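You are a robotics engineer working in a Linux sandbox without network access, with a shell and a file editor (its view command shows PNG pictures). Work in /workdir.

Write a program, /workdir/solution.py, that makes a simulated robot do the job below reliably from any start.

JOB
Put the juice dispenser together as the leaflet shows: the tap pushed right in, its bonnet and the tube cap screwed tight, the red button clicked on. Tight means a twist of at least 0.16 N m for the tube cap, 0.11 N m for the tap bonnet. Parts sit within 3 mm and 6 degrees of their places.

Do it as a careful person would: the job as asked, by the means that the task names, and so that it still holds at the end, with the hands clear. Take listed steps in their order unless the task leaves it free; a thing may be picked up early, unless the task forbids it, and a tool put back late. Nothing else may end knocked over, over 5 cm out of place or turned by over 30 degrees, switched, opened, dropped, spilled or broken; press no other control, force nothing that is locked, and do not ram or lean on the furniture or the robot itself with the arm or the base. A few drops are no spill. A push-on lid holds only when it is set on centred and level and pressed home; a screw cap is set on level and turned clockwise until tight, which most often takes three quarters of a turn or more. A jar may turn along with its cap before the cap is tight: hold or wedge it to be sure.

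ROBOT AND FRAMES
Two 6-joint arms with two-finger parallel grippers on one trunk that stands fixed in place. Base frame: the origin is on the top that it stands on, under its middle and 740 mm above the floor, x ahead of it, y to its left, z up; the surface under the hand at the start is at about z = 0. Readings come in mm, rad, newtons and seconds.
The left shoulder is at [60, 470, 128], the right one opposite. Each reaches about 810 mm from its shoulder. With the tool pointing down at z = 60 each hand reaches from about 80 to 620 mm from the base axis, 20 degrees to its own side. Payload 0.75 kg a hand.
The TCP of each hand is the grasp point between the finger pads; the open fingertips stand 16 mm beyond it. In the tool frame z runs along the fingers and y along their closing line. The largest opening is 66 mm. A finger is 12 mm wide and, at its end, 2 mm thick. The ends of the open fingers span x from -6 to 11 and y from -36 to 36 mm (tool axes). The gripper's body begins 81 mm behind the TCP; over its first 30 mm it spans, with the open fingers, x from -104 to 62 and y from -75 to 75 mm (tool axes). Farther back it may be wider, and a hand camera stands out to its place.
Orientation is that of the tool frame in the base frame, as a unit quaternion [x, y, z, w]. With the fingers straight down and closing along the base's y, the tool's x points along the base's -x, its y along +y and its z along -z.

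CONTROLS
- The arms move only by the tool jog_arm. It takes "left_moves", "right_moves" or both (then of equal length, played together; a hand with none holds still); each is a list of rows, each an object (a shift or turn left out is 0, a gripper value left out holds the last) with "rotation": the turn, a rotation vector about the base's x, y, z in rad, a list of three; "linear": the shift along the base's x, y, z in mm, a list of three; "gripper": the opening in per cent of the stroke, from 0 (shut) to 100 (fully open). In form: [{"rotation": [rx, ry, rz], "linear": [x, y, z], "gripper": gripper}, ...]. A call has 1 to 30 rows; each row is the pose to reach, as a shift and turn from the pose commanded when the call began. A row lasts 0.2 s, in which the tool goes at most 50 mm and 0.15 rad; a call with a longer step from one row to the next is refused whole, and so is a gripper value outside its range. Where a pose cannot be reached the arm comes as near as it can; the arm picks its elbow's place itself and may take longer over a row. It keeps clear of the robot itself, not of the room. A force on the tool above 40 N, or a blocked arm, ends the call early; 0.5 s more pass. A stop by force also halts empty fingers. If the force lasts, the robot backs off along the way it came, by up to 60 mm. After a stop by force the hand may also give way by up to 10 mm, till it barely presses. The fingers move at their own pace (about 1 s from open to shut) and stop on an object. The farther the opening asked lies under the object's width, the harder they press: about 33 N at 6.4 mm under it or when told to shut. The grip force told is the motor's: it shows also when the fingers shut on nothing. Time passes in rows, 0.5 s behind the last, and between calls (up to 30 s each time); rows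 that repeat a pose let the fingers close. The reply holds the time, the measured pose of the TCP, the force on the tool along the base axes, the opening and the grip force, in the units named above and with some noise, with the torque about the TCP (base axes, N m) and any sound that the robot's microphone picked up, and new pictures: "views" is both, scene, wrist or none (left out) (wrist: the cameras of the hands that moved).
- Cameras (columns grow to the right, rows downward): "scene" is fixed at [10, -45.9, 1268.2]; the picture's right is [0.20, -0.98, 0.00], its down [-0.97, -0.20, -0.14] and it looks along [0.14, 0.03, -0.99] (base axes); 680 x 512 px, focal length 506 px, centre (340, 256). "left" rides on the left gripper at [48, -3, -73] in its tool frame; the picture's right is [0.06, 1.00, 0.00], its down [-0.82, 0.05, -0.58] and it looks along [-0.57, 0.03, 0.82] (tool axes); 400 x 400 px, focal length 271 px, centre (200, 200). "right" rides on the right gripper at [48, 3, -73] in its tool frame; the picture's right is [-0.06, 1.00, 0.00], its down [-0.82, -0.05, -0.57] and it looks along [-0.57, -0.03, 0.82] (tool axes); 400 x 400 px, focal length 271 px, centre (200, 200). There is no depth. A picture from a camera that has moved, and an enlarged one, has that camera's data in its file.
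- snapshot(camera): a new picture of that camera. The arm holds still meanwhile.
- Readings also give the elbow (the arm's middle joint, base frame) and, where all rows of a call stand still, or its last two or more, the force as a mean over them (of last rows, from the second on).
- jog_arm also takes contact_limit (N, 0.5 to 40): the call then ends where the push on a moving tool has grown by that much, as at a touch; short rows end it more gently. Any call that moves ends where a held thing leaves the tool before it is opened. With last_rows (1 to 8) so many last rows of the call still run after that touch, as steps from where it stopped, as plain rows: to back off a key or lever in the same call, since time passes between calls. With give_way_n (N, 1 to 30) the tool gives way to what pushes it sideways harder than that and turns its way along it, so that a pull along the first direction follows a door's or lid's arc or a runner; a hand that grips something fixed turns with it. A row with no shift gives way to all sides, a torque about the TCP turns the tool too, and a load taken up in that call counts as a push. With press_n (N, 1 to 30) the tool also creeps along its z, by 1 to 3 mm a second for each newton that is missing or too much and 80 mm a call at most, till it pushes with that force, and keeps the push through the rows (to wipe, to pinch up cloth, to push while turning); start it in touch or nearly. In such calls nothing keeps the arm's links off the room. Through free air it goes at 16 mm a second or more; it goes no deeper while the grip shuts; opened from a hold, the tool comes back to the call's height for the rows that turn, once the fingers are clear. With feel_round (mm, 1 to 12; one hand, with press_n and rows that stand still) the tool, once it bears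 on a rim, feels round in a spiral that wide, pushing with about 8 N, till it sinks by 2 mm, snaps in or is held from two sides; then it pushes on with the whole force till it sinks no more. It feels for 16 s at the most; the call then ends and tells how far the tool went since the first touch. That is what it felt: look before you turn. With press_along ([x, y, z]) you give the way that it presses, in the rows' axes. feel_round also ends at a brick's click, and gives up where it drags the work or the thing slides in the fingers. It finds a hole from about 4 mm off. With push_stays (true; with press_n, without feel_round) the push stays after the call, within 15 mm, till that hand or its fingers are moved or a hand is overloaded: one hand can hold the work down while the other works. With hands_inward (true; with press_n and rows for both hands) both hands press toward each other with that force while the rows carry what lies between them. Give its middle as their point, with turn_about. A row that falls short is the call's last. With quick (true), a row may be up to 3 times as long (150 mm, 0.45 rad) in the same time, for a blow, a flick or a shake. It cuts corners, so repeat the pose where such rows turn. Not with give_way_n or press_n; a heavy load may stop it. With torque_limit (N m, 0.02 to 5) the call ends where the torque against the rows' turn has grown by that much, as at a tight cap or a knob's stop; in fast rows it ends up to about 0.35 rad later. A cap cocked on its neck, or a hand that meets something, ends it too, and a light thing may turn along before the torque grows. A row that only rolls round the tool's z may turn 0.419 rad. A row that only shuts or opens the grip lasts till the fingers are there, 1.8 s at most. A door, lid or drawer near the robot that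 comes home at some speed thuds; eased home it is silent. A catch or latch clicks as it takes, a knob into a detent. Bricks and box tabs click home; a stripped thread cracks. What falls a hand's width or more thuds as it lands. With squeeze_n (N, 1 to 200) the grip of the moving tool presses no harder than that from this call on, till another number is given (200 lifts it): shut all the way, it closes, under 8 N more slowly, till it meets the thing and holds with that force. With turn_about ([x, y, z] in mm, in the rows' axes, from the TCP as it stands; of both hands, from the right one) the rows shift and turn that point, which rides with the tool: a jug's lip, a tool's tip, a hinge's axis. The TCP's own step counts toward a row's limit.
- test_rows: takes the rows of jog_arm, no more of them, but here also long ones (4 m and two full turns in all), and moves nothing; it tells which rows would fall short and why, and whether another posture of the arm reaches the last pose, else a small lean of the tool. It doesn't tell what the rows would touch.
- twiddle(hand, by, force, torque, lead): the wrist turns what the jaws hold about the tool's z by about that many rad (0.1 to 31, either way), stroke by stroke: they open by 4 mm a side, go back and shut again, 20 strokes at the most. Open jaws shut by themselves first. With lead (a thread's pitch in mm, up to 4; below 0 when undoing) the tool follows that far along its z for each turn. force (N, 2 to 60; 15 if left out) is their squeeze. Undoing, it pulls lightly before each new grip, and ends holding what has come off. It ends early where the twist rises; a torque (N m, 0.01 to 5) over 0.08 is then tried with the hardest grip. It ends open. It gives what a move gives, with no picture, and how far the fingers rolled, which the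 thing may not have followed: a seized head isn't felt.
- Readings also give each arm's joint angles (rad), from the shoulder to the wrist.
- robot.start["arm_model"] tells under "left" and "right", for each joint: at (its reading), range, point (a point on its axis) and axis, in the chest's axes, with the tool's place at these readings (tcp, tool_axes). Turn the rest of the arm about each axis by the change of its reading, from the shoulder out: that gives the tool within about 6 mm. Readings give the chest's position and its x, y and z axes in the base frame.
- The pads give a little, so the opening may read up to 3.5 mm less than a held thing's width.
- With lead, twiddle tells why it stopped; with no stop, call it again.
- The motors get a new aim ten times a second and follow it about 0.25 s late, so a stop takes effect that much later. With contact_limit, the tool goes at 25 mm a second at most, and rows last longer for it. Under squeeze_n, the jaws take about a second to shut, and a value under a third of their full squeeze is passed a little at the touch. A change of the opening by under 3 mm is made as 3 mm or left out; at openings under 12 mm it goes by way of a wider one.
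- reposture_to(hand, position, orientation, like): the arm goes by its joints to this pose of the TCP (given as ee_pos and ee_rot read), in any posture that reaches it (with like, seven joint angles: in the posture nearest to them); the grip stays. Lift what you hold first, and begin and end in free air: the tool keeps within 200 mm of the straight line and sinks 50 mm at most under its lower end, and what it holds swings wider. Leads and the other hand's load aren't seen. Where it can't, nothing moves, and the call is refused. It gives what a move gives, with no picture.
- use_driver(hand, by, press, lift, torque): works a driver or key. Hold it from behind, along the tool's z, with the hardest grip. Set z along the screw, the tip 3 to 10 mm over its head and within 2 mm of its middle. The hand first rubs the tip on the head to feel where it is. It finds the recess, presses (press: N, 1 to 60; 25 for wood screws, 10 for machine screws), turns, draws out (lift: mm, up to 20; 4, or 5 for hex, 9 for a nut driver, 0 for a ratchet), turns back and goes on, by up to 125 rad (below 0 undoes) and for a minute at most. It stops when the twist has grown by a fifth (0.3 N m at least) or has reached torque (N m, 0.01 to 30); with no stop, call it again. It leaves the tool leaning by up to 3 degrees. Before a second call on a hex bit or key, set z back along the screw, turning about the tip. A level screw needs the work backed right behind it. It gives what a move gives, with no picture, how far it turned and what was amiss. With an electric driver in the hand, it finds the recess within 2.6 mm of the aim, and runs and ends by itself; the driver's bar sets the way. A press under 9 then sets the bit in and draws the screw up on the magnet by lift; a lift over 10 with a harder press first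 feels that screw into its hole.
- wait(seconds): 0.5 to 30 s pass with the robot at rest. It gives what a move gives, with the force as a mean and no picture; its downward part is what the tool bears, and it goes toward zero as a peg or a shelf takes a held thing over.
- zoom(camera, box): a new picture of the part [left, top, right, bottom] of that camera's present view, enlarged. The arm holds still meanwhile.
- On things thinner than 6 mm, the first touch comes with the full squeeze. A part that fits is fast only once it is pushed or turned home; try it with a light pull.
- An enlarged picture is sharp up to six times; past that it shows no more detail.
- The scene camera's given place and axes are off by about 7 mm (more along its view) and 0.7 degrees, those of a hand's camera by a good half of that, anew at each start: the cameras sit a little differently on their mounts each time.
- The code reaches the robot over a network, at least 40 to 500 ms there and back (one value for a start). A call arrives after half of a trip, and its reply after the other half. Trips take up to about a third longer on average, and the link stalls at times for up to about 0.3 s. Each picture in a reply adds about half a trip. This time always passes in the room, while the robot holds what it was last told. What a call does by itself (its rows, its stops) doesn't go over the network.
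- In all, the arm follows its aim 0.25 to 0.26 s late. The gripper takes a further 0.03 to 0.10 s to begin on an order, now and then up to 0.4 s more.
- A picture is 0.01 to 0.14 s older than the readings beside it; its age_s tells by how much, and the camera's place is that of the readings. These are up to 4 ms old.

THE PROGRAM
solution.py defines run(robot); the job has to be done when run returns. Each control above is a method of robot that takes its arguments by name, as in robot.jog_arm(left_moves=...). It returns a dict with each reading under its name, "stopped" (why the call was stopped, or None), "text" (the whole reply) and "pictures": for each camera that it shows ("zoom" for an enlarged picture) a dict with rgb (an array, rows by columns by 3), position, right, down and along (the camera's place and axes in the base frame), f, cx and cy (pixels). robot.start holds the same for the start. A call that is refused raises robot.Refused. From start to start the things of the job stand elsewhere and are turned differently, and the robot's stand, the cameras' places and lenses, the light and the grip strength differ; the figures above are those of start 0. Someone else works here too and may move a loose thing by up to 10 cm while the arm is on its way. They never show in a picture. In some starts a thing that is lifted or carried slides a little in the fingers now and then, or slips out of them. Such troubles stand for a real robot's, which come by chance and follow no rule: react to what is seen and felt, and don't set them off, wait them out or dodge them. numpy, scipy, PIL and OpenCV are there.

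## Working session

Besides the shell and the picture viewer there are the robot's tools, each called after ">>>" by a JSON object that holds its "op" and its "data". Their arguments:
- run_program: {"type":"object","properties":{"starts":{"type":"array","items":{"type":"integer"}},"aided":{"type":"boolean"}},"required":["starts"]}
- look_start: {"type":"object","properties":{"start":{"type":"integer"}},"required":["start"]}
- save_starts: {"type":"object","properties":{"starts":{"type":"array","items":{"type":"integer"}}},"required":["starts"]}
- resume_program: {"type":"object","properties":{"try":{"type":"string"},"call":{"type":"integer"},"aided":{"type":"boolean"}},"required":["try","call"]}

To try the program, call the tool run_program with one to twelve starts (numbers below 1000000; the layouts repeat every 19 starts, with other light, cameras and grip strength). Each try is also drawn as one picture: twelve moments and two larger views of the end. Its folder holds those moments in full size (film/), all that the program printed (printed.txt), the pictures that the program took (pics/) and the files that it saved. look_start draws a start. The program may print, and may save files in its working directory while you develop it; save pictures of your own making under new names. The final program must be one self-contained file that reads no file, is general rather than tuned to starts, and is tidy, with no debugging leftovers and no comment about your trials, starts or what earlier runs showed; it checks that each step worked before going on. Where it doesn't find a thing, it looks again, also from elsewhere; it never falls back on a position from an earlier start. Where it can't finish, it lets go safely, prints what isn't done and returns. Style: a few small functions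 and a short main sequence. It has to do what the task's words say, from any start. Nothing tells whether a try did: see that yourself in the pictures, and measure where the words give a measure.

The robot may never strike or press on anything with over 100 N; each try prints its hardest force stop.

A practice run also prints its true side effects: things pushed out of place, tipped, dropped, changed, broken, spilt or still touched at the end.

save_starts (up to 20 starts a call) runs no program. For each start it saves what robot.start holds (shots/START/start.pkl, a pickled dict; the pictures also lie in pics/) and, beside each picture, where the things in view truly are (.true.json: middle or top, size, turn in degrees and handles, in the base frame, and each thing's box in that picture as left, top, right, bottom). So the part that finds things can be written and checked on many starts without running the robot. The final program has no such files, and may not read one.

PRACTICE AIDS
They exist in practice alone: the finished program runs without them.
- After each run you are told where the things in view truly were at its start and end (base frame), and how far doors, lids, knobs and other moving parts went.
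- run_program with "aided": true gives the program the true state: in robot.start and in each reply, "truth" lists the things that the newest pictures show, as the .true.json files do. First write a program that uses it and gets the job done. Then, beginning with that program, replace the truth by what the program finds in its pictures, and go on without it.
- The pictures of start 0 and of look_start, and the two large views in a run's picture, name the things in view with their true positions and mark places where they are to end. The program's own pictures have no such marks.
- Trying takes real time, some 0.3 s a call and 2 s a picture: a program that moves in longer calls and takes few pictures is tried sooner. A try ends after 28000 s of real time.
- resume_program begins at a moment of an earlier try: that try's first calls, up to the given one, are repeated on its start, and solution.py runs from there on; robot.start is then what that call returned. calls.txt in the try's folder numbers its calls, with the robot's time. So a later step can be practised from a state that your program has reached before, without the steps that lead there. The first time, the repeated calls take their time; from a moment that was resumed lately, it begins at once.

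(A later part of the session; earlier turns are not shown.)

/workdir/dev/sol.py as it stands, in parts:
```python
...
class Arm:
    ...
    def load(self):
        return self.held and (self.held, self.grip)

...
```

```bash
cd /workdir/src; cat g_steps.py h_main.py; cat ../dev/dbg.py
```

```text
# ---------------------------------------------------------------- fitting the parts

# Where a part ends in its parent, and how much it can shift there. The heights are counted from that place along the
# way out: where the hand looks, where the part meets the opening, how far it slides in freely, and where it is let go.
# Then the push that it gets, and the things that guide it there.
Seat = namedtuple('Seat', 'parent place play looks mouth free rest force marks')
SWING = adjoint(shift(y=TAP_OUT)) @ spread(1.5, 0.5, 0.003, 0.05) @ adjoint(shift(y=TAP_OUT)).T
SNUG = spread(1, 1, 0.015, 0.01)
SEATS = {
    'pan': Seat('stand', shift(0, -122.1, 6), SNUG, (36, 18), 6, 0, 0, 3, ['stand']),
    'grid': Seat('stand', shift(0, -122.1, 10), SNUG, (43, 25), 13, 0, 0, 3, ['stand']),
    'block': Seat('stand', shift(z=112), SNUG, (53, 35), 23, 0, 0, 3, ['stand']),
    'tank': Seat('stand', shift(z=135), spread(1.2, 0.3, 0.002, 0.04), (42, 24), 12, 0, 0, 3, ['stand']),
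    'tap': Seat('tank', shift(0, -TAP_OUT, SPIGOT_HEIGHT), SWING + SNUG, (50, 35), 21, 21, 0, 14, ['stand', 'tank']),
    'plunger': Seat('tap', shift(z=-6.3), spread(1, 0.7, 0.04, 0.01), (55, 42), 29.3, 0, 0, 2, ['tap']),
    'bonnet': Seat('tap', shift(z=11), SNUG, (58, 42), 20, 12.4, 6, 5, ['tap', 'plunger']),
    'button': Seat('tap', shift(z=32), SNUG, (37, 21), 12, 4, 0, 32, ['tap', 'plunger']),
    'tube': Seat('tank', shift(z=4), spread(1, 1.5, 0.02, 0.01), (132, 60, 28), 17, 0, 0, 3, ['stand', 'tank']),
    'cap': Seat('tube', shift(z=108), SNUG, (40, 24), 12, 6, 6, 4, ['tube']),
    'lid': Seat('tank', shift(z=112), SNUG, (45, 25), 8, 0, 0, 8, ['stand', 'tank']),
}
ON_TAP = ('plunger', 'bonnet', 'button')
DITHER = (0, 0), (1, 0), (-1, 0), (0, 1), (0, -1), (1.8, 0), (-1.8, 0)


def seat_of(cell, thing):
    """The pose in which the part belongs, and the way out of it."""
    seat = SEATS[thing.name]
    pose = cell.things[seat.parent].pose @ seat.place
    return pose, -pose[:3, Y] if thing.name == 'tap' else pose[:3, Z]


def expect_seated(cell, thing, height=0):
    pose, out = seat_of(cell, thing)
    cell.expect(thing, shift(*height * out) @ pose, SEATS[thing.name].play)


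def misfit(cell, thing, height):
    """How far a part is beside its seat, how far above the given height, and by what angle it is askew."""
    pose, out = seat_of(cell, thing)
    offset = thing.pose[:3, 3] - pose[:3, 3]
    if thing.round:
        angle = np.arccos(min(thing.pose[:3, Z] @ pose[:3, Z], 1))
    else:
        angle = min(apart(thing.pose, pose @ spin)[1] for spin in thing.handle.turns)
    return norm(np.cross(offset, out)), offset @ out - height, angle


def look_at_seat(cell, arm, thing, afresh):
    """Measures the things that guide a part, which may have shifted, and the part if it is held."""
    seat = SEATS[thing.name]
    view = cell.hand_view(arm, seat_of(cell, thing)[0][:3, 3] + 25 * UP, 2 if thing.name in ON_TAP else 1)
    if arm.held:
        check_hold(cell, view, arm)
    seen = []
    for mark in (cell.things[name] for name in seat.marks):
        if afresh and mark.name in SEATS:
            expect_seated(cell, mark)
        seen.append(cell.sight(view, mark))
    return view if seen[0] or seen[-1] else None


def clear_look(cell, arm, tool, target):
    """The tool pose beside the given one from which the held thing hides least of the target."""
    steps = np.array([(0, 0, 0)] + [(r * np.cos(a), r * np.sin(a), 0) for r in (12, 24, 36) for a in circle(8)])
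    poses, lens = np.array([shift(*step) @ tool for step in steps]), arm.lens
    cost, shown = effort(cell, arm, poses, [], arm.gap, load=(arm.held, arm.grip)), []
    for pose in poses:
        into = inv(pose @ cell.survey.mount(lens.stance))
        lens.blockers = [(other.model, into @ (pose @ arm.grip if other is arm.held else other.pose))
                         for other in cell.known(but=[target]) if other is arm.held or other.base]
        shown.append(len(lens.project(target.model, into @ target.pose)[0]))
    return poses[np.argmin(0.2 * cost + norm(steps, axis=1) / 120 - np.array(shown) / max(*shown, 1))]


def tool_over(cell, arm, spin, height, aside=(0, 0)):
    """The tool pose that holds the part at this height over its seat; a part for the stem is kept in line with it."""
    thing = arm.held
    pose, out = seat_of(cell, thing)
    if 'plunger' in SEATS[thing.name].marks:
        stem = apply(inv(pose) @ cell.things['plunger'].pose, 50 * UP)
        pose = pose @ shift(*stem[:2] * np.clip((height - 8) / 6, thing.name == 'button', 1))
    tool = shift(*height * out) @ pose @ spin @ inv(arm.grip)
    across = tool[:3, Y] - out * (tool[:3, Y] @ out)
    return shift(*aside[0] * np.cross(across, out) + aside[1] * across) @ tool


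def enter(cell, arm, spin, aside):
    """Feels the held part into its opening and pushes it in; tells whether it went."""
    seat = SEATS[arm.held.name]
    out = seat_of(cell, arm.held)[1]
    arm.glide(tool_over(cell, arm, spin, seat.looks[-1]))
    arm.glide(tool_over(cell, arm, spin, seat.mouth + 5, aside), 5)
    arm.settle(tool_over(cell, arm, spin, seat.mouth + 3, aside), 0.4 + np.abs(out))
    for height in max(seat.mouth - 7.5, seat.free), seat.free:
        goal = tool_over(cell, arm, spin, height, aside)
        arm.glide(goal, 3, free=False)
        if -arm.error(goal)[:3] @ out > 3.5:
            return False
    goal = tool_over(cell, arm, spin, seat.rest, aside)
    arm.push(goal, -out, min(seat.force + max(arm.force @ out, 0), 35), 6, 2)
    return -arm.error(goal)[:3] @ out < 3 and (cell.snapped or arm.held.name != 'button')


def insert(cell, arm, spin):
    """Brings the held part to its seat by sight, trying a little to each side if it does not go in."""
    thing = arm.held
    seat = SEATS[thing.name]
    cell.travel(arm, tool_over(cell, arm, spin, seat.looks[0]))
    arm.way_out = seat_of(cell, thing)[1]
    for attempt, aside in enumerate(DITHER):
        seen = False
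        for k, height in enumerate(seat.looks[-1:] if attempt else seat.looks):
            arm.glide(tool_over(cell, arm, spin, height), 8)
            arm.glide(clear_look(cell, arm, tool_over(cell, arm, spin, height), cell.things[seat.parent]))
            seen |= bool(look_at_seat(cell, arm, thing, k == 0))
        if not seen:
            raise Trouble(f'the place for the {thing.name} does not show')
        if enter(cell, arm, spin, aside):
            return
        arm.relax()
    arm.glide(tool_over(cell, arm, spin, seat.looks[0]), 8)
    raise Trouble(f'the {thing.name} does not go in')


def is_seated(cell, arm, thing, height):
    """Looks from several sides whether the part sits at this height over its seat."""
    seat = SEATS[thing.name]
    marks = [cell.things[name] for name in seat.marks if name != 'plunger']
    for mark in marks:
        if mark.name in SEATS:
            expect_seated(cell, mark)
    cell.expect(thing, thing.pose, seat.play + spread(2, 2.5, 0.05, 0.03))
    seen = inspect(cell, arm, marks + [thing])
    beside, above, askew = misfit(cell, thing, height)
    thing.base = cell.things[seat.parent] if seen and beside < 3.5 and abs(above) < 2.5 and askew < 0.08 else None
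    return bool(thing.base)


def brace(cell, arm, busy):
    """Holds the tank down at the back of its rim, with shut fingers, clear of the other arm's postures."""
    slants = np.radians(np.arange(-50, 51, 10))
    poses = cell.things['tank'].pose @ np.array(
        [turn(Z, side) @ shift(0, 63.5, 120) @ turn(Z, slant) @ turn(X, PI / 2 + 0.36) @ turn(Z, roll) @ shift(x, 0, 8)
         for side in np.radians([45, -45, 55, -55]) for roll, x in ((PI / 2, 11.3), (-PI / 2, -15.7)) for slant in slants])
    cost = effort(cell, arm, shift(z=14) @ poses, [25 * UP], 0) + 0.5 * np.tile(np.abs(slants), 8)
    ok = np.isfinite(cost)
    room = np.min([arm.room_beside(joints_for(arm.side, poses[ok]), q) for q in busy], axis=0, initial=np.inf)
    cost[ok] += np.where(room > 0, 0.05 * np.maximum(40 - room, 0), np.inf)
    if np.isinf(cost.min()):
        raise Trouble(f'the {arm.name} arm cannot hold the tank down')
    pose = poses[cost.argmin()]
    cell.travel(arm, shift(z=35) @ pose, 0)
    arm.glide(shift(z=14) @ pose)
    arm.settle(shift(z=12) @ pose, (2, 2, 2))
    arm.glide(shift(z=6) @ pose, 3)
    arm.push(pose, -UP, max(arm.force[Z], 0) + 18, 12)


def withdraw(cell, arm):
    """Lifts the hand off whatever it touches and parks the arm."""
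    if np.abs(arm.joints - REST).max() > 0.1:
        arm.relax()
        clear = shift(*30 * arm.way_out) @ arm.pose
        if cell.clearance(arm, arm.joints, load=arm.load) < 8 and slack(joints_for(arm.side, clear)) > -0.1:
            arm.glide(clear)
        cell.travel(arm, REST)


def approach(cell, thing):
    """The pose in which a part belongs, and the offsets from it that it comes by."""
    (goal, out), looks = seat_of(cell, thing), SEATS[thing.name].looks
    return goal, np.outer([looks[-1], looks[0]], out)


def fit(cell, thing):
    """Fetches a part, sets it in its place and checks it."""
    seat = SEATS[thing.name]
    if misfit(cell, thing, 0)[0] < 5 and is_seated(cell, nearest_arm(cell, thing), thing, seat.rest):
        return
    _, arm, _, spin = fetch(cell, thing, *approach(cell, thing), [cell.right] if thing.name in ON_TAP else cell.arms)
    if thing.name in ON_TAP:
        tools = [tool_over(cell, arm, spin, height) for height in (0, *seat.looks)]
        brace(cell, arm.other, joints_for(arm.side, np.array(tools)))
    insert(cell, arm, spin)
    release(cell, arm, 31)
    withdraw(cell, arm.other)
    if not is_seated(cell, arm, thing, seat.rest):
        raise Trouble(f'the {thing.name} does not sit in its place')


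# ---------------------------------------------------------------- bringing the stand within reach

# Where the left hand reaches tap and tube from straight above, with the stand's front toward the robot or away from it.
WORKPLACES = shift(255, 55) @ turn(Z, -PI / 2), shift(195, 60) @ turn(Z, PI / 2)
RING_PINCHES = np.concatenate([turn(Z, side) @ shift(y=69) @ half @ from_above(143, TILTS[:7])
                               for side in np.radians(np.arange(-150, 151, 15)) for half in turns(2)])
# The point of the stand about which its friction on the table acts, and how far that friction is spread.
FOOT_CENTRE, FOOT_RADIUS = np.array([0, -30, 0]), 90


def workplace(cell):
    return min(WORKPLACES, key=lambda pose: apart(pose, cell.things['stand'].pose)[1])


def clear_the_way(cell, stand):
    """Moves loose parts out of the path along which the stand is to be drawn."""
    path = [(stand.model[:1], pose) for pose in between(stand.pose, workplace(cell), 30, 0.1)]
    for thing in cell.known():
        if thing.handle and not thing.base:
            points = apply(thing.pose, SURFACE[thing.name]) * (1, 1, 0)
            if min(distance(model, pose, points).min() for model, pose in path) < 25:
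                move_aside(cell, thing, path)


def drag(cell, arm, stand, goal):
    """Draws the stand by its ring toward the goal, pinching where it will turn as it should."""
    pinches = stand.pose @ RING_PINCHES
    moves = (goal @ RING_PINCHES - pinches)[:, :3, 3] * (1, 1, 0)
    levers = (pinches[:, :3, 3] - apply(stand.pose, FOOT_CENTRE)) * (1, 1, 0)
    yaws = np.cross(levers, moves)[:, Z] / (FOOT_RADIUS ** 2 + (levers ** 2).sum(1))
    cost = 10 * np.abs(yaws - to_vector(goal @ inv(stand.pose))[5]) + np.arccos(-pinches[:, Z, Z].clip(-1, 1))
    cost += effort(cell, arm, pinches, [40 * UP], 26, [stand])
    cost += effort(cell, arm, goal @ RING_PINCHES, [40 * UP], 26, [stand])
    if np.isinf(cost.min()):
        raise Trouble('the stand is out of reach')
    pinch, move, yaw = RING_PINCHES[cost.argmin()], moves[cost.argmin()], yaws[cost.argmin()]
    cell.travel(arm, shift(z=40) @ stand.pose @ pinch, 26)
    spot(cell, arm, stand)
    arm.glide(shift(z=5) @ stand.pose @ pinch)
    arm.settle(stand.pose @ pinch, (1.5, 1.5, 1))
    start = arm.pose
    arm.set_gap(0)
    for share in np.linspace(0, 1, int(norm(move) / 20) + 2)[1:]:
        arm.push(nudged(start, share * np.r_[move, 0, 0, yaw]), move / norm(move), 33, 0, 6)
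    arm.relax()
    cell.expect(stand, arm.pose @ inv(start) @ stand.pose, on_table(stand.pose, 6, 0.1))
    arm.set_gap(26)
    arm.glide(shift(z=45) @ arm.pose)
    next(views_of(cell, arm, apply(stand.pose, np.array([0, -30, 80])), (260, 340), 1), None)
    spot(cell, arm, stand)


def bring_near(cell, stand):
    """Draws the stand, a short way at a time, to where the screw caps can be turned."""
    clear_the_way(cell, stand)
    for _ in range(12):
        goal = workplace(cell)
        length, angle = apart(stand.pose, goal)
        if length < 12 and angle < 0.15:
            return withdraw(cell, cell.left)
        drag(cell, cell.left, stand, between(stand.pose, goal, 80, 0.4)[0])
    raise Trouble('the stand does not come within reach')


def fit_in_stand(cell, thing):
    """Fits a part where the stand is, if an arm can; else draws the stand near and takes the tank out of the way."""
    stand, tank = cell.things['stand'], cell.things['tank']
    if misfit(cell, thing, 0)[0] > 30 and best_carry(cell, thing, thing.pose, *approach(cell, thing)).cost > 5:
        bring_near(cell, stand)
        goal, offsets = approach(cell, thing)
        if apart(tank.pose, goal)[0] < 230 and np.isinf(best_carry(cell, thing, thing.pose, goal, offsets).cost):
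            move_aside(cell, tank, [([Tube(130, 0, 10)], goal)])
    fit(cell, thing)


# ---------------------------------------------------------------- screwing

def free_rolls(cell, arm, thing):
    """The longest run of postures, in clockwise order, in which the upright hand can be around the thing."""
    q = np.tile(joints_for(arm.side, shift(*thing.pose[:3, 3]) @ from_above(9, [0], 0)[0]), (113, 1))
    q[:, 5] = -arm.side * np.linspace(-2.8, 2.8, len(q))
    near = [other for other in cell.known() if norm(other.pose[:2, 3] - thing.pose[:2, 3]) < 10]
    free = (slack(q) > -0.1) & (cell.clearance(arm, q, opening(thing, 9), [o for o in near if o.name != 'tank']) > 3.5)
    runs = np.split(np.arange(len(q)), np.flatnonzero(np.diff(free)) + 1)
    run = max(runs, key=lambda run: free[run].sum() - 0.02 * abs(run.mean() - len(q) / 2))
    if free[run].sum() < 8:
        raise Trouble(f'there is no room to turn the {thing.name}')
    return q[run]


def straddle(cell, arm, thing):
    """Brings the open, upright fingers around a fitted part; returns the postures through which they can turn it."""
    rolls = free_rolls(cell, arm, thing)
    for height in 38, 22:
        cell.travel(arm, shift(z=height) @ chain(arm.side, rolls[len(rolls) // 2])[-1], opening(thing, 12))
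        view = look_at_seat(cell, arm, thing, True) or cell.hand_view(arm)
        cell.expect(thing, thing.pose, spread(2, 2, 0.02, 0.01))
        if not cell.sight(view, thing):
            raise Trouble(f'the {thing.name} does not show')
        rolls = free_rolls(cell, arm, thing)
    tool = chain(arm.side, rolls[len(rolls) // 2])[-1]
    arm.settle(shift(z=20) @ tool, (1, 1, 3))
    arm.glide(shift(z=3) @ tool, 5)
    return rolls


def regrip(cell, arm, thing, tool):
    """Opens the fingers around the thing, takes them to the tool pose and shuts them."""
    arm.relax()
    arm.set_gap(opening(thing, 9))
    arm.follow([joints_for(arm.side, tool)])
    arm.settle(tool, (0.8, 0.8, 1))
    arm.set_gap(0)
    if abs(arm.gap + 1.5 - thing.handle.width) > 4:
        raise Trouble(f'the fingers miss the {thing.name}')


def leave(cell, arm, thing):
    """Lets go of a screwed part and checks that it is right down."""
    arm.relax()
    arm.set_gap(opening(thing, 9))
    arm.glide(shift(z=35) @ arm.pose)
    expect_seated(cell, thing)
    if not is_seated(cell, arm, thing, 0):
        raise Trouble(f'the {thing.name} is not right down')


def tighten(arm, tool, span, torque, force=None):
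    """Turns the gripped part clockwise from the tool pose by up to the span; tells whether it took the torque."""
    turned, twist = 0.0, 0.0
    while turned < span - 0.02:
        step = min(0.07 if twist > 0.08 or force else 0.22, span - turned)
        arm.bear(tool @ turn(Z, turned), tool @ turn(Z, turned + step), force)
        turned, twist = turned + step, arm.twist()
        if twist > torque - 0.04 and arm.twist(4) > torque:
            return True
    return False


def screw_bonnet(cell, bonnet):
    arm = cell.left
    rolls = straddle(cell, arm, bonnet)
    tool, span = chain(arm.side, rolls[0])[-1], abs(rolls[-1, 5] - rolls[0, 5])
    left = max(misfit(cell, bonnet, 0)[1], 0)
    for turned in np.arange(0, 10 * PI, span):
        regrip(cell, arm, bonnet, shift(z=-min(turned / PI, left)) @ tool)
        if tighten(arm, shift(z=-min(turned / PI, left)) @ tool, span, 0.18):
            return leave(cell, arm, bonnet)
    raise Trouble('the bonnet does not come tight')


def wedge(cell, arm, cap, tool):
    """Leans the tube till its foot jams in the socket and turns the cap on; tells whether it came tight."""
    foot = cell.things['tube'].pose[:3, 3]
    inward = SHOULDER[arm.side] - foot
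    pivot = shift(*foot) @ turn(Z, np.arctan2(inward[Y], inward[X])) @ shift(x=20)
    leans = pivot @ turn(Y, np.radians([0, 0, 0, 0, 3, 6, 8, 10, 11, 12, 13])) @ inv(pivot) @ tool
    regrip(cell, arm, cap, tool)
    for last, pose in zip(leans, leans[1:]):
        arm.bear(last, pose, 12)
    tight = tighten(arm, leans[-1], 1.1, 0.23, 12)
    arm.relax()
    leans = leans[:2:-1] @ turn(Z, to_vector(inv(leans[-1]) @ arm.pose)[5])
    for last, pose in zip(leans, leans[1:]):
        arm.bear(last, pose, 8)
    return tight


def screw_cap(cell, cap):
    """Runs the cap down while pressing the tube against its socket, and then tightens it with the tube wedged."""
    arm = cell.left
    rolls = straddle(cell, arm, cap)
    left, span = max(misfit(cell, cap, 0)[1], 0), abs(rolls[-1, 5] - rolls[0, 5])
    for turned in np.arange(0, 4.6 * PI, span):
        tool = shift(z=-min(1.5 * turned / PI, left)) @ chain(arm.side, rolls[0])[-1]
        regrip(cell, arm, cap, tool)
        poses = tool @ turn(Z, np.r_[0, 0, np.arange(0, span, 0.4)])
        for last, pose in zip(poses, poses[1:]):
            arm.bear(last, pose, 13)
            if arm.twist() > 0.2:
                break
    tool = shift(z=-left) @ chain(arm.side, rolls[np.abs(rolls[:, 5] - 0.4 * arm.side).argmin()])[-1]
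    if not any(wedge(cell, arm, cap, tool) for _ in range(10)):
        raise Trouble('the cap does not come tight')
    leave(cell, arm, cap)


def square_up(cell, bonnet):
    """Takes the tap by its bonnet, pushes it home once more and swings the tank to the middle of its notch."""
    arm, stand = cell.left, cell.things['stand']
    rolls = straddle(cell, arm, bonnet)
    tool = chain(arm.side, rolls[len(rolls) // 2])[-1]
    regrip(cell, arm, bonnet, tool)
    inward = cell.things['tap'].pose[:3, Y]
    arm.push(tool, inward, max(-arm.force @ inward, 0) + 10, 8, 2)
    arm.relax()
    aside = apply(inv(stand.pose), bonnet.pose[:3, 3])[X]
    goal = shift(*-aside * stand.pose[:3, X]) @ arm.pose @ turn(Z, aside / TAP_OUT)
    arm.glide(goal, 3, free=False)
    arm.settle(goal, (1.5, 1, 3))
    cell.expect(cell.things['tank'], stand.pose @ SEATS['tank'].place, SEATS['tank'].play)
    leave(cell, arm, bonnet)


# ---------------------------------------------------------------- the job

def free_hands(cell):
    """Lays down what the hands still hold and parks the arms."""
    for arm in sorted(cell.arms, key=lambda arm: not arm.held):
        arm.relax()
        if not (arm.held and arm.gap > arm.held.handle.width - 6 and cell.sight_held(cell.hand_view(arm), arm, 0.2)):
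            arm.held = None
            arm.set_gap(arm.gap + 12)
        withdraw(cell, arm)
    for arm in cell.arms:
        if arm.held:
            lay_by(cell, arm)


def recover(cell):
    """Frees the hands after a mishap and finds out where the thing last handled has got to."""
    free_hands(cell)
    thing = cell.focus
    cell.expect(thing, thing.pose, spread(4, 3, 0.06, 0.08))
    if not inspect(cell, nearest_arm(cell, thing), [thing]):
        find(cell, thing)


def persist(cell, action, thing):
    """Does a step and parks the arms, starting over when it goes wrong."""
    cell.focus = thing
    for attempt in range(5):
        try:
            if attempt:
                recover(cell)
                park(cell)
            action(cell, thing)
            return park(cell)
        except Trouble as trouble:
            print(f'{thing.name}: {trouble}')
    raise Trouble(f'too much goes wrong with the {thing.name}')


def park(cell):
    for arm in cell.arms:
        withdraw(cell, arm)


STEPS = [('fit the drip pan', fit_in_stand, 'pan'), ('fit the drip grid', fit_in_stand, 'grid'),
         ('fit the cooling block', fit_in_stand, 'block'), ('bring the stand within reach', bring_near, 'stand'),
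         ('fit the tank', fit, 'tank'), ('push the tap in', fit, 'tap'), ('fit the plunger', fit, 'plunger'),
         ('set the bonnet on', fit, 'bonnet'), ('screw the bonnet tight', screw_bonnet, 'bonnet'),
         ('click the button on', fit, 'button'), ('fit the ice tube', fit, 'tube'),
         ('set the cap on', fit, 'cap'), ('screw the cap tight', screw_cap, 'cap'),
         ('square the tank up', square_up, 'bonnet'), ('put the lid on', fit, 'lid')]


def run(robot):
    cell, to_do = Cell(robot), list(STEPS)
    try:
        look_around(cell)
        while to_do:
            _, action, name = to_do[0]
            persist(cell, action, cell.things[name])
            to_do.pop(0)
    except Trouble as trouble:
        print(f'Stopped: {trouble}. Not done:', ', '.join(step[0] for step in to_do))
import sys,pickle,time,os,traceback; sys.path.insert(0,'/workdir/dev')
import numpy as np, cv2, sol
from sol import *
np.set_printoptions(precision=1,suppress=True,linewidth=220)
NAMES={'dispenser stand':'stand','drip pan':'pan','drip grid':'grid','cooling block':'block','juice tank':'tank','tap body':'tap','valve plunger':'plunger','ice tube':'tube','tank lid':'lid','tap bonnet':'bonnet','tap button':'button','tube cap':'cap','tap holder':'holder','leaflet':'leaflet'}
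class S: keep=False; calls=0; n=0; truth={}; log=None; t0=time.time(); cell=None; quiet=0; depth=0; t=0; step=0; last=''
def log(*a):
    if S.log is None: S.log=open('log.txt','a')
    print(*a,file=S.log,flush=True)
def tpose(t):
    n=NAMES[t['name']]; M=shift(*t['centre'])@turn(Z,np.radians(t['yaw']))
    if n=='tap': return M@(turn(Z,-PI/2)@turn(Y,PI/2) if t['tilt']>45 else np.eye(4))@shift(0,-22,4.3)
    M[2,3]=t['foot_top_z'][0] if t['tilt']<1 else t['centre'][2]-t['size'][2]/2
    return M@shift(y={'stand':44.3,'tank':11.3}.get(n,0))
def note(reply):
    for t in reply.get('truth') or []:
        if t['name'] in NAMES: S.truth[NAMES[t['name']]]=t
def vec(M):
    v=to_vector(M); return np.r_[v[:3],np.degrees(v[3:])]
def overlay(view,model,pose,text='',scale=1.5):
    im=cv2.resize(((view.rgb/255.)**.7*255).astype(np.uint8),None,fx=scale,fy=scale,interpolation=cv2.INTER_CUBIC)
    own,pts,uv,n,_=view.project(model,pose,5)
    for u,v in (uv+.5)*scale-.5: cv2.circle(im,(int(round(u*8)),int(round(v*8))),7,(0,255,0),-1,cv2.LINE_AA,3)
    cv2.putText(im,text,(3,16),0,.55,(255,0,255),1,cv2.LINE_AA); return im
def dump(im,name=''):
    os.makedirs('fit',exist_ok=True); cv2.imwrite('fit/%03d_%s.jpg'%(S.n,name),im[...,::-1],[1,85]); S.n+=1
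def wrap(cls,name,after):
    f=getattr(cls,name)
    def g(*a,**k):
        r=f(*a,**k); after(r,*a,**k); return r
    setattr(cls,name,g)
def on_call(r,cell,control,**k):
    S.calls+=1; note(r); S.cell=cell; S.t=r.get('time_s',S.t)
    extra=' / '.join(l for l in r['text'].split('\n') if l.strip() and not l.startswith(('left_','right_','chest','time_s','truth','pictures')) and 'joints allow a turn' not in l)
    if control in('snapshot','zoom'): log('   . #%d'%S.calls,control,k['camera']); return
    arms=[a for a in cell.arms if a.name+'_moves' in k or k.get('hand')==a.name] or cell.arms
    for a in arms:
        rows=k.get(a.name+'_moves',[])
        log('   . #%d t%.0f'%(S.calls,S.t),control[:4],a.name[0],len(rows),'g%.0f'%(rows[0]['gripper']*.66) if rows and 'gripper' in rows[0] else '',a.pose[:3,3],'F',a.force.round(),'M',a.moment.tolist(),'gap',a.gap,{x:y for x,y in k.items() if 'moves' not in x} or '')
    if r.get('stopped') or extra: log('  !! #%d'%S.calls,'STOP:',r.get('stopped'),'|',extra[:400])
def report(kind,ok,cell,view,thing,fit,guess):
    W=cell.survey.camera(view.stance)[0]@fit.pose; e=''
    if thing.name in S.truth:
        Tp=tpose(S.truth[thing.name]); e='vs truth %s'%(vec(inv(Tp)@W) if not thing.round else np.r_[W[:3,3]-Tp[:3,3],np.degrees(W[:2,2]),S.truth[thing.name]['tilt']])
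    log('  fit %d %s %s %s %s score %.2f n %d sur %.1f moved'%(S.n,kind,'ok' if ok else 'FAIL','lr'[view.stance.side<0],thing.name,fit.score,fit.count,getattr(fit,'surprise',-1)),vec(inv(guess)@fit.pose),e)
    if S.keep:
        os.makedirs('fit',exist_ok=True); pickle.dump(dict(name=thing.name,rgb=view.rgb,f=view.f,centre=view.centre,mask=view.mask.astype(bool),blockers=[(next(n for n in MODELS if MODELS[n] is m),p) for m,p in view.blockers],guess=guess,cov=S.fits[0][2],pose=fit.pose,camera=cell.survey.camera(view.stance)[0],truth=S.truth.get(thing.name),held=kind=='held'),open('fit/p%03d_%s.pkl'%(S.n,thing.name),'wb'))
    dump(overlay(view,thing.model,fit.pose,'%d %s %s %.2f'%(S.n,kind,thing.name,fit.score),1.5),thing.name)
def trace(mod,name):
    f=getattr(mod,name)
    def g(*a,**k):
        log('%s> %s'%('-'*S.depth,name),*[x.name for x in a if hasattr(x,'name')],'#%d t%.0f real %.0f'%(S.calls,S.t,time.time()-S.t0)); S.depth+=1
        try: r=f(*a,**k)
        except Trouble as e:
            if S.last is not e: log('XXXX',name,'raised:',e,[fr.name for fr in traceback.extract_tb(e.__traceback__) if fr.name!='g'][:8]); S.last=e
            raise
        finally: S.depth-=1
        if isinstance(r,(bool,np.bool_)): log('%s< %s'%('-'*S.depth,name),r)
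        return r
    setattr(mod,name,g)
def truth(cell,*names):
    for n in names:
        if n in S.truth:
            t=S.truth[n]; par=SEATS[n].parent if n in SEATS else None
            log('  TRUTH',n,t['centre'],'yaw',t['yaw'],'tilt',t['tilt'],t['foot_top_z'],'in seat',vec(inv(tpose(S.truth[par])@SEATS[n].place)@tpose(t)) if par in S.truth else '')
def checkpoint(cell,name):
    robot,cell.robot=cell.robot,None
    for a in cell.arms: a.lens.maps=None; a.lens.blockers=[]
    pickle.dump((cell,S.calls,S.truth),open(name+'.pkl','wb')); cell.robot=robot
    log('CHECKPOINT',name,'call',S.calls)
def restore(robot,path):
    cell,S.calls,S.truth=pickle.load(open('/workdir/runs/'+path+'.pkl','rb')); cell.robot=robot; S.cell=cell
    for t in cell.things.values():
        new=Thing(t.name); new.__dict__.update({k:v for k,v in t.__dict__.items() if k not in('model','handle')}); t.__dict__.update(new.__dict__)
    return cell
def install():
    wrap(Cell,'call',on_call); S.fits=[]
    wrap(Cell,'match',lambda fit,cell,view,thing,guess,cov: S.fits.append((fit,guess,cov)))
    sight,held=Cell.sight,Cell.sight_held
    def s1(cell,view,thing,*a,**k):
        S.fits=[]; ok=sight(cell,view,thing,*a,**k)
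        if S.fits: report('rest',ok,cell,view,thing,*S.fits[-1][:2])
        return ok
    def s2(cell,view,arm,*a,**k):
        S.fits=[]; ok=held(cell,view,arm,*a,**k)
        if S.fits: report('held',ok,cell,view,arm.held,max(zip(S.fits,sol.SLIDES),key=lambda f:f[0][0].score-f[1][2]*CLARITY.get(arm.held.name,1))[0][0],S.fits[0][1]); log('        ',[round(f[0].score,2) for f in S.fits])
        return ok
    Cell.sight,Cell.sight_held=s1,s2
    def on_search(r,cell,views,things):
        for t in things:
            if t.pose is None: log('  search',t.name,'MISSING'); continue
            e=t.pose[:3,3]-tpose(S.truth[t.name])[:3,3] if t.name in S.truth else ''
            log('  search',t.name,t.pose[:3,3],'yaw %.0f'%np.degrees(heading(t.pose)),'err',e)
    wrap(sol,'search',on_search)
    wrap(sol,'is_seated',lambda r,cell,arm,thing,h: (log('  misfit',np.array(sol.misfit(cell,thing,h))*(1,1,57.3)),truth(cell,thing.name)))
    for n in S.TRACE.split():
        if hasattr(sol,n): trace(sol,n)
S.TRACE='look_around station_views search find calibrate pick release put_down move move_aside fetch enter insert is_seated lay_by brace withdraw drag straddle regrip leave tighten wedge recover'
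def drive(robot,resume=None,stop=99,patience=2):
    rec=sol.recover; S.troubles=0
    def recover(cell):
        S.troubles+=1
        if S.troubles>patience: raise Trouble('x')
        rec(cell)
    sol.recover=recover
    install(); note(robot.start); first=0
    if resume:
        cell=restore(robot,resume); first=int(resume.split('ck')[-1]); sol.Cell=lambda r: cell
        if first>=0: sol.look_around=lambda c: None
    def stepper(k,text,action):
        def act(cell,thing):
            if S.step<=k and S.depth==0: checkpoint(cell,'ck%d'%k); S.step=k+1
            log('=== STEP',k,text,'#%d t%.0f real %.0f'%(S.calls,S.t,time.time()-S.t0))
            return action(cell,thing)
        return act
    sol.STEPS=[(t,stepper(k,t,a),n) for k,(t,a,n) in enumerate(sol.STEPS)][first:stop]
    try: sol.run(robot)
    except Exception: log(traceback.format_exc()); print(traceback.format_exc()[-600:]); raise
    if S.cell: checkpoint(S.cell,'ck%d'%min(stop,first+len(sol.STEPS)))
    log('END #%d t%.0f real %.0f'%(S.calls,S.t,time.time()-S.t0))
```

```bash
cd /workdir/src; cat c_vision.py; cat ../solution.py
```

```text
# ---------------------------------------------------------------- pictures

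# Where a picture was taken from: the arm's side, its joints, and the camera's pose in the tool frame.
Stance = namedtuple('Stance', 'side q mount')


class View:
    """A picture from a hand's camera."""

    def __init__(self, picture, arm):
        self.rgb, self.f = picture['rgb'], picture['f']
        self.centre = np.array([picture['cx'], picture['cy']]) - 0.5
        self.size = np.array(self.rgb.shape[1::-1])
        self.image = cv2.GaussianBlur(16 * np.sqrt(self.rgb.astype(np.float32) + 8), (0, 0), 0.7)
        u, _, v = np.linalg.svd(np.c_[picture['right'], picture['down'], picture['along']])
        camera = shift(*picture['position'])
        camera[:3, :3] = u @ v
        self.stance = Stance(arm.side, arm.q, inv(arm.reading) @ camera)
        self.mask = np.zeros(self.rgb.shape[:2], np.uint8)
        self.blockers, self.maps, self.table = [], None, None

    def pixels(self, points):
        return self.centre + self.f * points[..., :2] / np.maximum(points[..., 2:], 1)

    def rays(self, pixels):
        return np.concatenate([(pixels - self.centre) / self.f, np.ones_like(pixels[..., :1])], -1)

    def cover(self, points):
        """Masks the convex body with these corners, given in the camera's frame."""
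        corners = np.clip(self.pixels(points), -1e4, 1e4).astype(np.int32)
        cv2.fillConvexPoly(self.mask, cv2.convexHull(corners), 1)

    def shows(self, points):
        """Which points, in the camera's frame, are in the picture and behind nothing known."""
        uv = self.pixels(points)
        ok = (points[:, Z] > 10) & (uv > 2).all(1) & (uv < self.size - 3).all(1)
        ok[ok] = self.mask[uv[ok, 1].astype(int), uv[ok, 0].astype(int)] == 0
        for model, pose in self.blockers:
            into = inv(pose)
            ok[ok] = ~hidden(model, into[:3, 3], apply(into, points[ok]), 0.3)
        return ok

    def project(self, model, pose, spacing=4):
        """A model's edge points that show: in its own frame, in the camera's and in the picture, with their normals."""
        own, ways, dark = outline(model, inv(pose)[:3, 3], spacing * max(norm(pose[:3, 3]), 60) / self.f)
        points = apply(pose, own)
        uv, ok = self.pixels(points), self.shows(points)
        along = self.pixels(points + 0.1 * ways @ pose[:3, :3].T) - uv
        normals = along[:, ::-1] * (-1, 1) / (norm(along, axis=1, keepdims=True) + 1e-12)
        return own[ok], points[ok], uv[ok], normals[ok], dark[ok]

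    def sample(self, uv):
        uv = uv.astype(np.float32)
        return cv2.remap(self.image, uv[..., 0], uv[..., 1], cv2.INTER_LINEAR, borderMode=cv2.BORDER_REPLICATE)

    def nearest_edges(self, uv, normals, dark, reach):
        """For each point the offset to the likeliest edge along its normal, and a weight."""
        steps = np.arange(-reach - 1, reach + 1.01, 0.5)
        across = uv[:, None] + steps[:, None] * normals[:, None]
        along = normals[:, None, ::-1] * (1, -1)
        profile = np.mean([self.sample(across + k * along) for k in (-1.5, 0, 1.5)], axis=0)
        rise = profile[:, 2:] - profile[:, :-2]
        slope = norm(rise, axis=2) * ~(dark[:, None] & (rise.sum(2) < 0))
        before, here, after = slope[:, :-2], slope[:, 1:-1], slope[:, 2:]
        merit = ((here >= before) & (here > after)) * here / (here + 12) * np.exp(-1.4 * (steps[2:-2] / reach) ** 2)
        best = np.arange(len(uv)), merit.argmax(1)
        a, b, c = before[best], here[best], after[best]
        offset = steps[2:-2][best[1]] + 0.5 * np.clip(0.5 * (a - c) / np.minimum(a - 2 * b + c, -1e-6), -0.5, 0.5)
        return offset, (merit[best] > 0) * b * b / (b * b + 36)


def edge_maps(image, blur):
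    """How clearly each pixel lies on an edge whose normal has one of eight directions."""
    gx, gy = cv2.Sobel(image, cv2.CV_32F, 1, 0) / 8, cv2.Sobel(image, cv2.CV_32F, 0, 1) / 8
    xx, xy, yy = (gx * gx).sum(2), (gx * gy).sum(2), (gy * gy).sum(2)
    maps = []
    for a in circle(16)[:8]:
        energy = np.float32(np.cos(a) ** 2 * xx + np.sin(2 * a) * xy + np.sin(a) ** 2 * yy)
        clear = (energy / (xx + yy + 1e-3)) ** 4 * energy / (energy + 50)
        maps.append(cv2.GaussianBlur(cv2.dilate(clear, np.ones((3, 3))), (0, 0), blur))
    return maps


def direction_bins(normals):
    return np.round(np.arctan2(normals[:, 1], normals[:, 0]) * 8 / PI).astype(int) % 8


def peaks(scores, count, spacing):
    scores = scores.copy()
    for _ in range(count):
        v, u = np.unravel_index(scores.argmax(), scores.shape)
        yield u, v, scores[v, u]
        scores[max(0, v - spacing):v + spacing + 1, max(0, u - spacing):u + spacing + 1] = -np.inf


def likely_shifts(view, model, pose, radius):
    """The picture shifts within the radius at which the model's outline matches best."""
    _, _, uv, normals, _ = view.project(model, pose, 6)
    if view.maps is None:
        view.maps = [np.where(view.mask, 0.15, m) for m in edge_maps(view.image, 1.5)]
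    maps = [np.pad(m, radius, constant_values=0.15) for m in view.maps]
    scores = np.zeros((2 * radius + 1, 2 * radius + 1))
    for (u, v), k in zip(np.round(uv).astype(int), direction_bins(normals)):
        scores += maps[k][v:v + 2 * radius + 1, u:u + 2 * radius + 1]
    return [np.array([u, v]) - radius for u, v, _ in peaks(scores, 3, 4)]


SIZE_ERROR = 0.2


class Fit:
    """A model's pose in the camera's frame, refined on the picture's edges from an uncertain guess."""

    def __init__(self, view, model, guess, covariance, reach, jump=None):
        self.pose, self.score, self.count, self.settled = guess, 0.0, 0, False
        prior = inv(covariance)
        for radius in [r for r in (12, 9, 7, 5, 4, 3) if r <= reach] + [2.5, 2, 1.5]:
            own, points, uv, normals, dark = view.project(model, self.pose)
            if len(uv) < 10:
                return
            slope = np.c_[normals, -(normals * points[:, :2]).sum(1) / points[:, Z]] * view.f / points[:, Z:]
            slope = slope @ self.pose[:3, :3]
            jacobian = np.c_[slope, np.cross(own, slope)]
            if jump is None:
                offset, weight = view.nearest_edges(uv, normals, dark, radius)
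            else:
                offset, weight, jump = normals @ jump, np.full(len(uv), 0.03), None
            misfit = offset * (weight[0] != 0.03)
            depth = np.r_[own.mean(0) - inv(self.pose)[:3, 3], 0, 0, 0] * SIZE_ERROR / norm(own.std(0))
            for _ in range(4):
                weighted = jacobian.T * (weight / (1 + (misfit / (0.4 * radius)) ** 2) ** 2)
                damped = np.linalg.solve(np.eye(6) + weighted @ jacobian @ np.outer(depth, depth), weighted)
                information, pull = damped @ jacobian, damped @ offset
                step = np.linalg.solve(information + prior, pull - prior @ to_vector(inv(guess) @ self.pose))
                misfit = offset - jacobian @ step
            self.pose = self.pose @ to_pose(step)
        self.information, self.pull = information, pull - information @ step
        self.count, self.score = len(uv), float(np.mean(weight * np.exp(-misfit ** 2)))
        error = to_vector(inv(guess) @ self.pose)
        self.surprise = float(np.sqrt(error @ prior @ error))


def best_fit(view, model, guess, covariance):
    """Fits the model, searching as widely as the covariance of the guess calls for."""
    spread = guess[:3, :3] @ covariance[:3, :3] @ guess[:3, :3].T
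    radius = int(3 * np.sqrt(spread[X, X] + spread[Y, Y]) * view.f / max(guess[Z, 3], 50))
    fits = [Fit(view, model, guess, covariance, radius)]
    if radius > 5:
        fits += [Fit(view, model, guess, covariance, radius / 3 + 3, jump)
                 for jump in likely_shifts(view, model, guess, min(radius, 90))]
    return max(fits, key=lambda fit: fit.score and fit.score - 0.002 * fit.surprise ** 2)


# ---------------------------------------------------------------- searching a picture

TABLE = np.array([(-60, -600), (700, 600)])


def table_grid(corners, step):
    """Points of the table top between two corners, in rows of rising y."""
    x, y = np.meshgrid(*(np.arange(low, high, step) for low, high in np.transpose(corners)))
    return np.stack([x, y, 0 * x], -1)


def colour_maps(image, table):
    """How clearly each pixel has each colour, judged against the colour of the table."""
    r, g, b = np.moveaxis(2 * np.log(image / table), -1, 0)
    grey = np.minimum(2 * (b - r) - 0.14, 0.7 - (b - r))
    cues = {'blue': b - r - 0.6, 'red': r - g - 0.35, 'dark': np.minimum(-g - 0.45, 0.6 - np.abs(b - r)),
            'grey': np.minimum(grey, g + 0.55), 'pale': np.minimum(grey, g + 0.2), 'wood': np.minimum(2 * (r - b) - 0.18, g + 0.4)}
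    return {name: np.clip(0.5 + 4 * cue, 0, 1) for name, cue in cues.items()}


def tint(view, name, pose):
    """How well the colours fit a thing at this pose in the camera's frame."""
    return np.mean([colour_maps(view.sample(view.pixels(apply(pose, at))[None]), view.table)[colour].mean()
                    for colour, at in LOOKS[name][1].items()])


class Overhead:
    """A view redrawn from straight above, in layers for the heights at which a thing's edges lie."""
    CELL, STOREY, BORDER = 2.0, 8.0, 130

    def __init__(self, view, camera):
        self.view, self.camera, self.layers = view, camera, {}
        spots = table_grid(TABLE, 20).reshape(-1, 3)
        spots = spots[view.shows(apply(inv(camera), spots)) & (norm(spots - camera[:3, 3], axis=1) < 1.8 * camera[Z, 3])]
        view.table = np.median(view.sample(view.pixels(apply(inv(camera), spots))[None])[0], axis=0)
        self.middle = spots.mean(0)
        self.ground = table_grid([spots.min(0)[:2] - 20, spots.max(0)[:2] + 20], self.CELL)

    def layer(self, storey):
        if storey not in self.layers:
            uv = self.view.pixels(apply(inv(self.camera), self.ground + (0, 0, storey * self.STOREY))).astype(np.float32)
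            image, seen = self.view.sample(uv), cv2.remap(1 - self.view.mask, uv, None, cv2.INTER_NEAREST)
            maps = {**dict(enumerate(edge_maps(image, 1.0))), **colour_maps(image, self.view.table)}
            self.layers[storey] = {key: np.pad(np.uint8(255 * plane * seen), self.BORDER) for key, plane in maps.items()}
        return self.layers[storey]

    def gather(self, keys, points):
        """For each spot of the table the mean of the named maps at these offsets from it."""
        rows, columns = self.ground.shape[:2]
        storeys = np.round(points[:, Z] / self.STOREY).astype(int)
        slant = (self.camera[:2, 3] - self.middle[:2]) / self.camera[Z, 3]
        cells = np.round((points[:, :2] + np.outer(storeys * self.STOREY - points[:, Z], slant)) / self.CELL).astype(int)
        total = np.zeros((rows, columns), np.uint16)
        for key, storey, (u, v) in zip(keys, storeys, cells + self.BORDER):
            total += self.layer(storey)[key][v:v + rows, u:u + columns]
        return total / np.float32(255 * len(points))

    def candidates(self, name):
        """The likeliest poses of a thing, each after its score."""
        poses, colours = LOOKS[name]
        best, which = np.zeros(self.ground.shape[:2], np.float32), np.zeros(self.ground.shape[:2], int)
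        for k, pose in enumerate(poses):
            eye = apply(inv(shift(*self.middle) @ pose), self.camera[:3, 3])
            points, ways, _ = outline(MODELS[name], eye, 3 + EXTENT[name] / 12)
            points, ways = apply(pose, points), ways @ pose[:3, :3].T
            level = np.abs(ways[:, Z]) < 0.9
            scores = self.gather(direction_bins(ways[level, 1::-1] * (1, -1)), points[level])
            scores *= 0.3 + sum(self.gather([colour] * len(at), apply(pose, at)) for colour, at in colours.items()) / len(colours)
            which[scores > best], best = k, np.maximum(best, scores)
        return [(score, shift(*self.ground[v, u]) @ poses[which[v, u]]) for u, v, score in peaks(best, 4, 8)]


# ---------------------------------------------------------------- calibration

def spread(sideways, up, tilt, yaw):
    """Covariance of a pose in its own frame."""
    return np.diag(np.square([sideways, sideways, up, tilt, tilt, yaw]))


def on_table(pose, sideways, yaw):
    """Covariance of the pose of a thing that rests on the table, whichever side is up."""
    carry = adjoint(inv(pose) @ shift(*pose[:3, 3]))
    return carry @ spread(sideways, 0.4, 0.004, yaw) @ carry.T


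class Survey:
    """Least squares over all sightings for joint offsets, camera mounts and resting things.

    The unknowns are six joint offsets and six mount errors for each arm,
    and six more for each place at which a thing has rested.
    """
    SIGMA = np.array(2 * ([0.02, 0.02, 0.02, 0.06, 0.05, 0.01] + [4] * 3 + [0.007] * 3))
    CAMERA_NOISE, MODEL_NOISE = spread(0.5, 0.5, 0.002, 0.002), spread(0.2, 0.5, 0.004, 0.003)

    def __init__(self):
        self.errors, self.covariance = np.zeros(24), np.diag(self.SIGMA ** 2)
        self.places, self.priors, self.sightings = [], [], []

    def offsets(self, side):
        return self.errors[6 - 6 * side:][:6]

    def mount(self, stance):
        return stance.mount @ to_pose(self.errors[12 - 6 * stance.side:][:6])

    def camera(self, stance):
        """The camera's pose, and how it moves with the calibration errors."""
        side, first, jacobian = stance.side, 6 - 6 * stance.side, np.zeros((6, 24))
        frames = chain(side, stance.q + self.offsets(side))
        pose = frames[-1] @ self.mount(stance)
        for j, axis in enumerate(AXES):
            jacobian[:, first + j] = adjoint(inv(pose) @ frames[j])[:, 3 + axis] * (-side if axis == Z else 1)
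        jacobian[:, first + 6:first + 12] = np.eye(6)
        return pose, jacobian

    def add_place(self, pose, covariance):
        self.places.append(pose)
        self.priors.append((pose, inv(covariance)))
        self.covariance = np.pad(self.covariance, (0, 6))
        self.covariance[-6:, -6:] = covariance
        return len(self.places) - 1

    def linearise(self, stance, pose):
        """A pose as the camera should see it, how that moves with the errors and the pose, and the noise left over."""
        camera, jacobian = self.camera(stance)
        pose = inv(camera) @ pose
        carry = adjoint(inv(pose))
        return pose, np.c_[-carry @ jacobian, np.eye(6)], carry @ self.CAMERA_NOISE @ carry.T + self.MODEL_NOISE

    def predict(self, stance, place):
        """A place as the camera should see it, with its covariance."""
        pose, jacobian, noise = self.linearise(stance, self.places[place])
        unknowns = np.r_[0:24, 24 + 6 * place:30 + 6 * place]
        return pose, jacobian @ self.covariance[np.ix_(unknowns, unknowns)] @ jacobian.T + noise

    def preview(self, stance, pose):
        """The same for a pose that is taken to be exact."""
        pose, jacobian, noise = self.linearise(stance, pose)
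        return pose, jacobian[:, :24] @ self.covariance[:24, :24] @ jacobian[:, :24].T + noise

    def solve(self):
        for _ in range(2):
            size = len(self.covariance)
            normal, pull = np.zeros((size, size)), np.zeros(size)
            normal[:24, :24], pull[:24] = np.diag(self.SIGMA ** -2), -self.errors / self.SIGMA ** 2
            for k, (pose, weight) in enumerate(self.priors):
                own = slice(24 + 6 * k, 30 + 6 * k)
                normal[own, own], pull[own] = weight, -weight @ to_vector(inv(pose) @ self.places[k])
            for stance, place, fit in self.sightings:
                pose, jacobian, noise = self.linearise(stance, self.places[place])
                unknowns = np.r_[0:24, 24 + 6 * place:30 + 6 * place]
                damp = inv(np.eye(6) + fit.information @ noise)
                weight, error = damp @ fit.information, to_vector(inv(pose) @ fit.pose)
                trust = 1 / (1 + error @ weight @ error / 15) if fit.settled else 1
                normal[np.ix_(unknowns, unknowns)] += trust * jacobian.T @ weight @ jacobian
                pull[unknowns] += trust * jacobian.T @ (weight @ error + damp @ fit.pull)
                fit.settled = True
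            self.covariance = inv(normal)
            step = self.covariance @ pull
            self.errors += step[:24]
            self.places = [pose @ to_pose(d) for pose, d in zip(self.places, step[24:].reshape(-1, 6))]
import sys; sys.path.insert(0,'/workdir/dev')
from dbg import *
def run(robot):
    c=Cell(robot); k=int(os.getcwd().split('start')[-1]); rng=np.random.default_rng(k); D=[]
    for arm in c.arms: arm.follow([np.r_[arm.joints[0],REST[1:]],REST])
    arm=c.arms[k%2]
    arm.follow([np.array([.7,-.5,2.2,0,1.4,0])])
    for gap in 66,30:
        arm.set_gap(gap); n=0
        while n<350:
            r,az,z,spin,lean,roll=rng.uniform((105,-.6,8,-PI,-.3,-PI),(190,1.9,50,PI,1.0,PI))
            P=shift(60+r*np.cos(az),arm.side*(470-r*np.sin(az)),z)@turn(Z,spin)@turn(Y,PI+max(lean,0))@turn(Z,roll)
            q=joints_for(arm.side,np.array([P,shift(z=110)@P]))
            if slack(q).min()<0 or abs(q[0]-q[1]).max()>1.2 or abs(q[0,3])>1.5: continue
            t=robot.test_rows(**{arm.name+'_moves':arm.rows([shift(z=110)@P,P])})['text']; n+=1
            D.append((arm.side,arm.gap,P,q[0],t))
    pickle.dump(D,open('self.pkl','wb'))
```

```bash
cd /workdir/dev; cat > self3.py <<'E'
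import pickle,re,collections,numpy as np
from sol import *
D=sum([pickle.load(open('/workdir/runs/069_start%d/self.pkl'%k,'rb')) for k in (3,4)],[])
c=collections.Counter(re.sub(r'[-\d.]+','#',d[4])[:400] for d in D)
for t,n in c.most_common(14): print(n,repr(t))
for d in [d for d in D if "robot's body" in d[4]][:3]: print(d[4])
E
python3 self3.py; cat self2.py | head -60
```

```text
521 'every row is in reach'
234 "right hand would fall short: row # (row #: the arm would meet the robot's body; short by # mm and # rad; no clear posture reaches the last pose from here)"
220 "left hand would fall short: row # (row #: the arm would meet the robot's body; short by # mm and # rad; no clear posture reaches the last pose from here)"
152 "left hand would fall short: row # (row #: the arm would meet the robot's body; short by # mm and # rad; no clear posture reaches the last pose from here; it does with the tool turned by [#, #, #] rad about the base axes)"
132 "right hand would fall short: row # (row #: the arm would meet the robot's body; short by # mm and # rad; no clear posture reaches the last pose from here; it does with the tool turned by [#, #, #] rad about the base axes)"
38 'left hand would fall short: row #, # (row #: joint # at its end (# is at the shoulder); short by # mm and # rad; another posture of the arm reaches the last pose)'
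20 'right hand would fall short: row #, # (row #: joint # at its end (# is at the shoulder); short by # mm and # rad; another posture of the arm reaches the last pose)'
20 'left hand would fall short: row #, # (row #: joint # at its end (# is at the shoulder); short by # mm and # rad; no clear posture reaches the last pose from here)'
20 'left hand would fall short: row #, # (row #: joint # at its end (# is at the shoulder); short by # mm and # rad; no clear posture reaches the last pose from here; it does with the tool turned by [#, #, #] rad about the base axes)'
16 'right hand would fall short: row #, # (row #: joint # at its end (# is at the shoulder); short by # mm and # rad; no clear posture reaches the last pose from here; it does with the tool turned by [#, #, #] rad about the base axes)'
12 'right hand would fall short: row #, # (row #: joint # at its end (# is at the shoulder); short by # mm and # rad; no clear posture reaches the last pose from here)'
6 "right hand would fall short: row # (row #: the arm would meet the robot's body; short by # mm and # rad; another posture of the arm reaches the last pose)"
6 "left hand would fall short: row # (row #: the arm would meet the robot's body; short by # mm and # rad; another posture of the arm reaches the last pose)"
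2 "left hand would fall short: row #, # (row #: the arm would meet the robot's body; short by # mm and # rad; no clear posture reaches the last pose from here)"
right hand would fall short: row 2 (row 2: the arm would meet the robot's body; short by 56.0 mm and 0.0 rad; no clear posture reaches the last pose from here)
right hand would fall short: row 2 (row 2: the arm would meet the robot's body; short by 57.0 mm and 0.0 rad; no clear posture reaches the last pose from here)
right hand would fall short: row 2 (row 2: the arm would meet the robot's body; short by 48.0 mm and 0.0 rad; no clear posture reaches the last pose from here; it does with the tool turned by [0.279, 0.436, 0.017] rad about the base axes)
from dbg import *
import collections,re
lq,lg,rg,D=pickle.load(open('/workdir/runs/039_start16/other.pkl','rb'))
c,_,_=pickle.load(open('/workdir/runs/010_start16/cal.pkl','rb')); L,R=c.arms
C=collections.Counter(re.sub(r'[-\d.]+','N',t)[:100] for _,t in D); print(C.most_common(6))
others,sizes=L.spheres(lq,lg); res=[]
for q,t in D:
    if 'joint' in t: continue
    ce,ra=R.spheres(q,rg); d=norm(ce[:,None]-others,axis=-1)-ra[:,None]-sizes; i,j=np.unravel_index(d.argmin(),d.shape)
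    res.append(('other arm' in t,d.min(),d[::2,::3].min(),apply(inv(chain(-1,q)[-1]),ce[i]),ra[i],apply(inv(chain(1,lq)[-1]),others[j]),sizes[j]))
for lo in range(-10,60,5): print(lo,sum(r[0] for r in res if lo<=r[1]<lo+5),sum(not r[0] for r in res if lo<=r[1]<lo+5))
for r in sorted([r for r in res if r[0]],key=lambda r:-r[1])[:14]: print(round(r[1]),round(r[2]),*r[3:])
```

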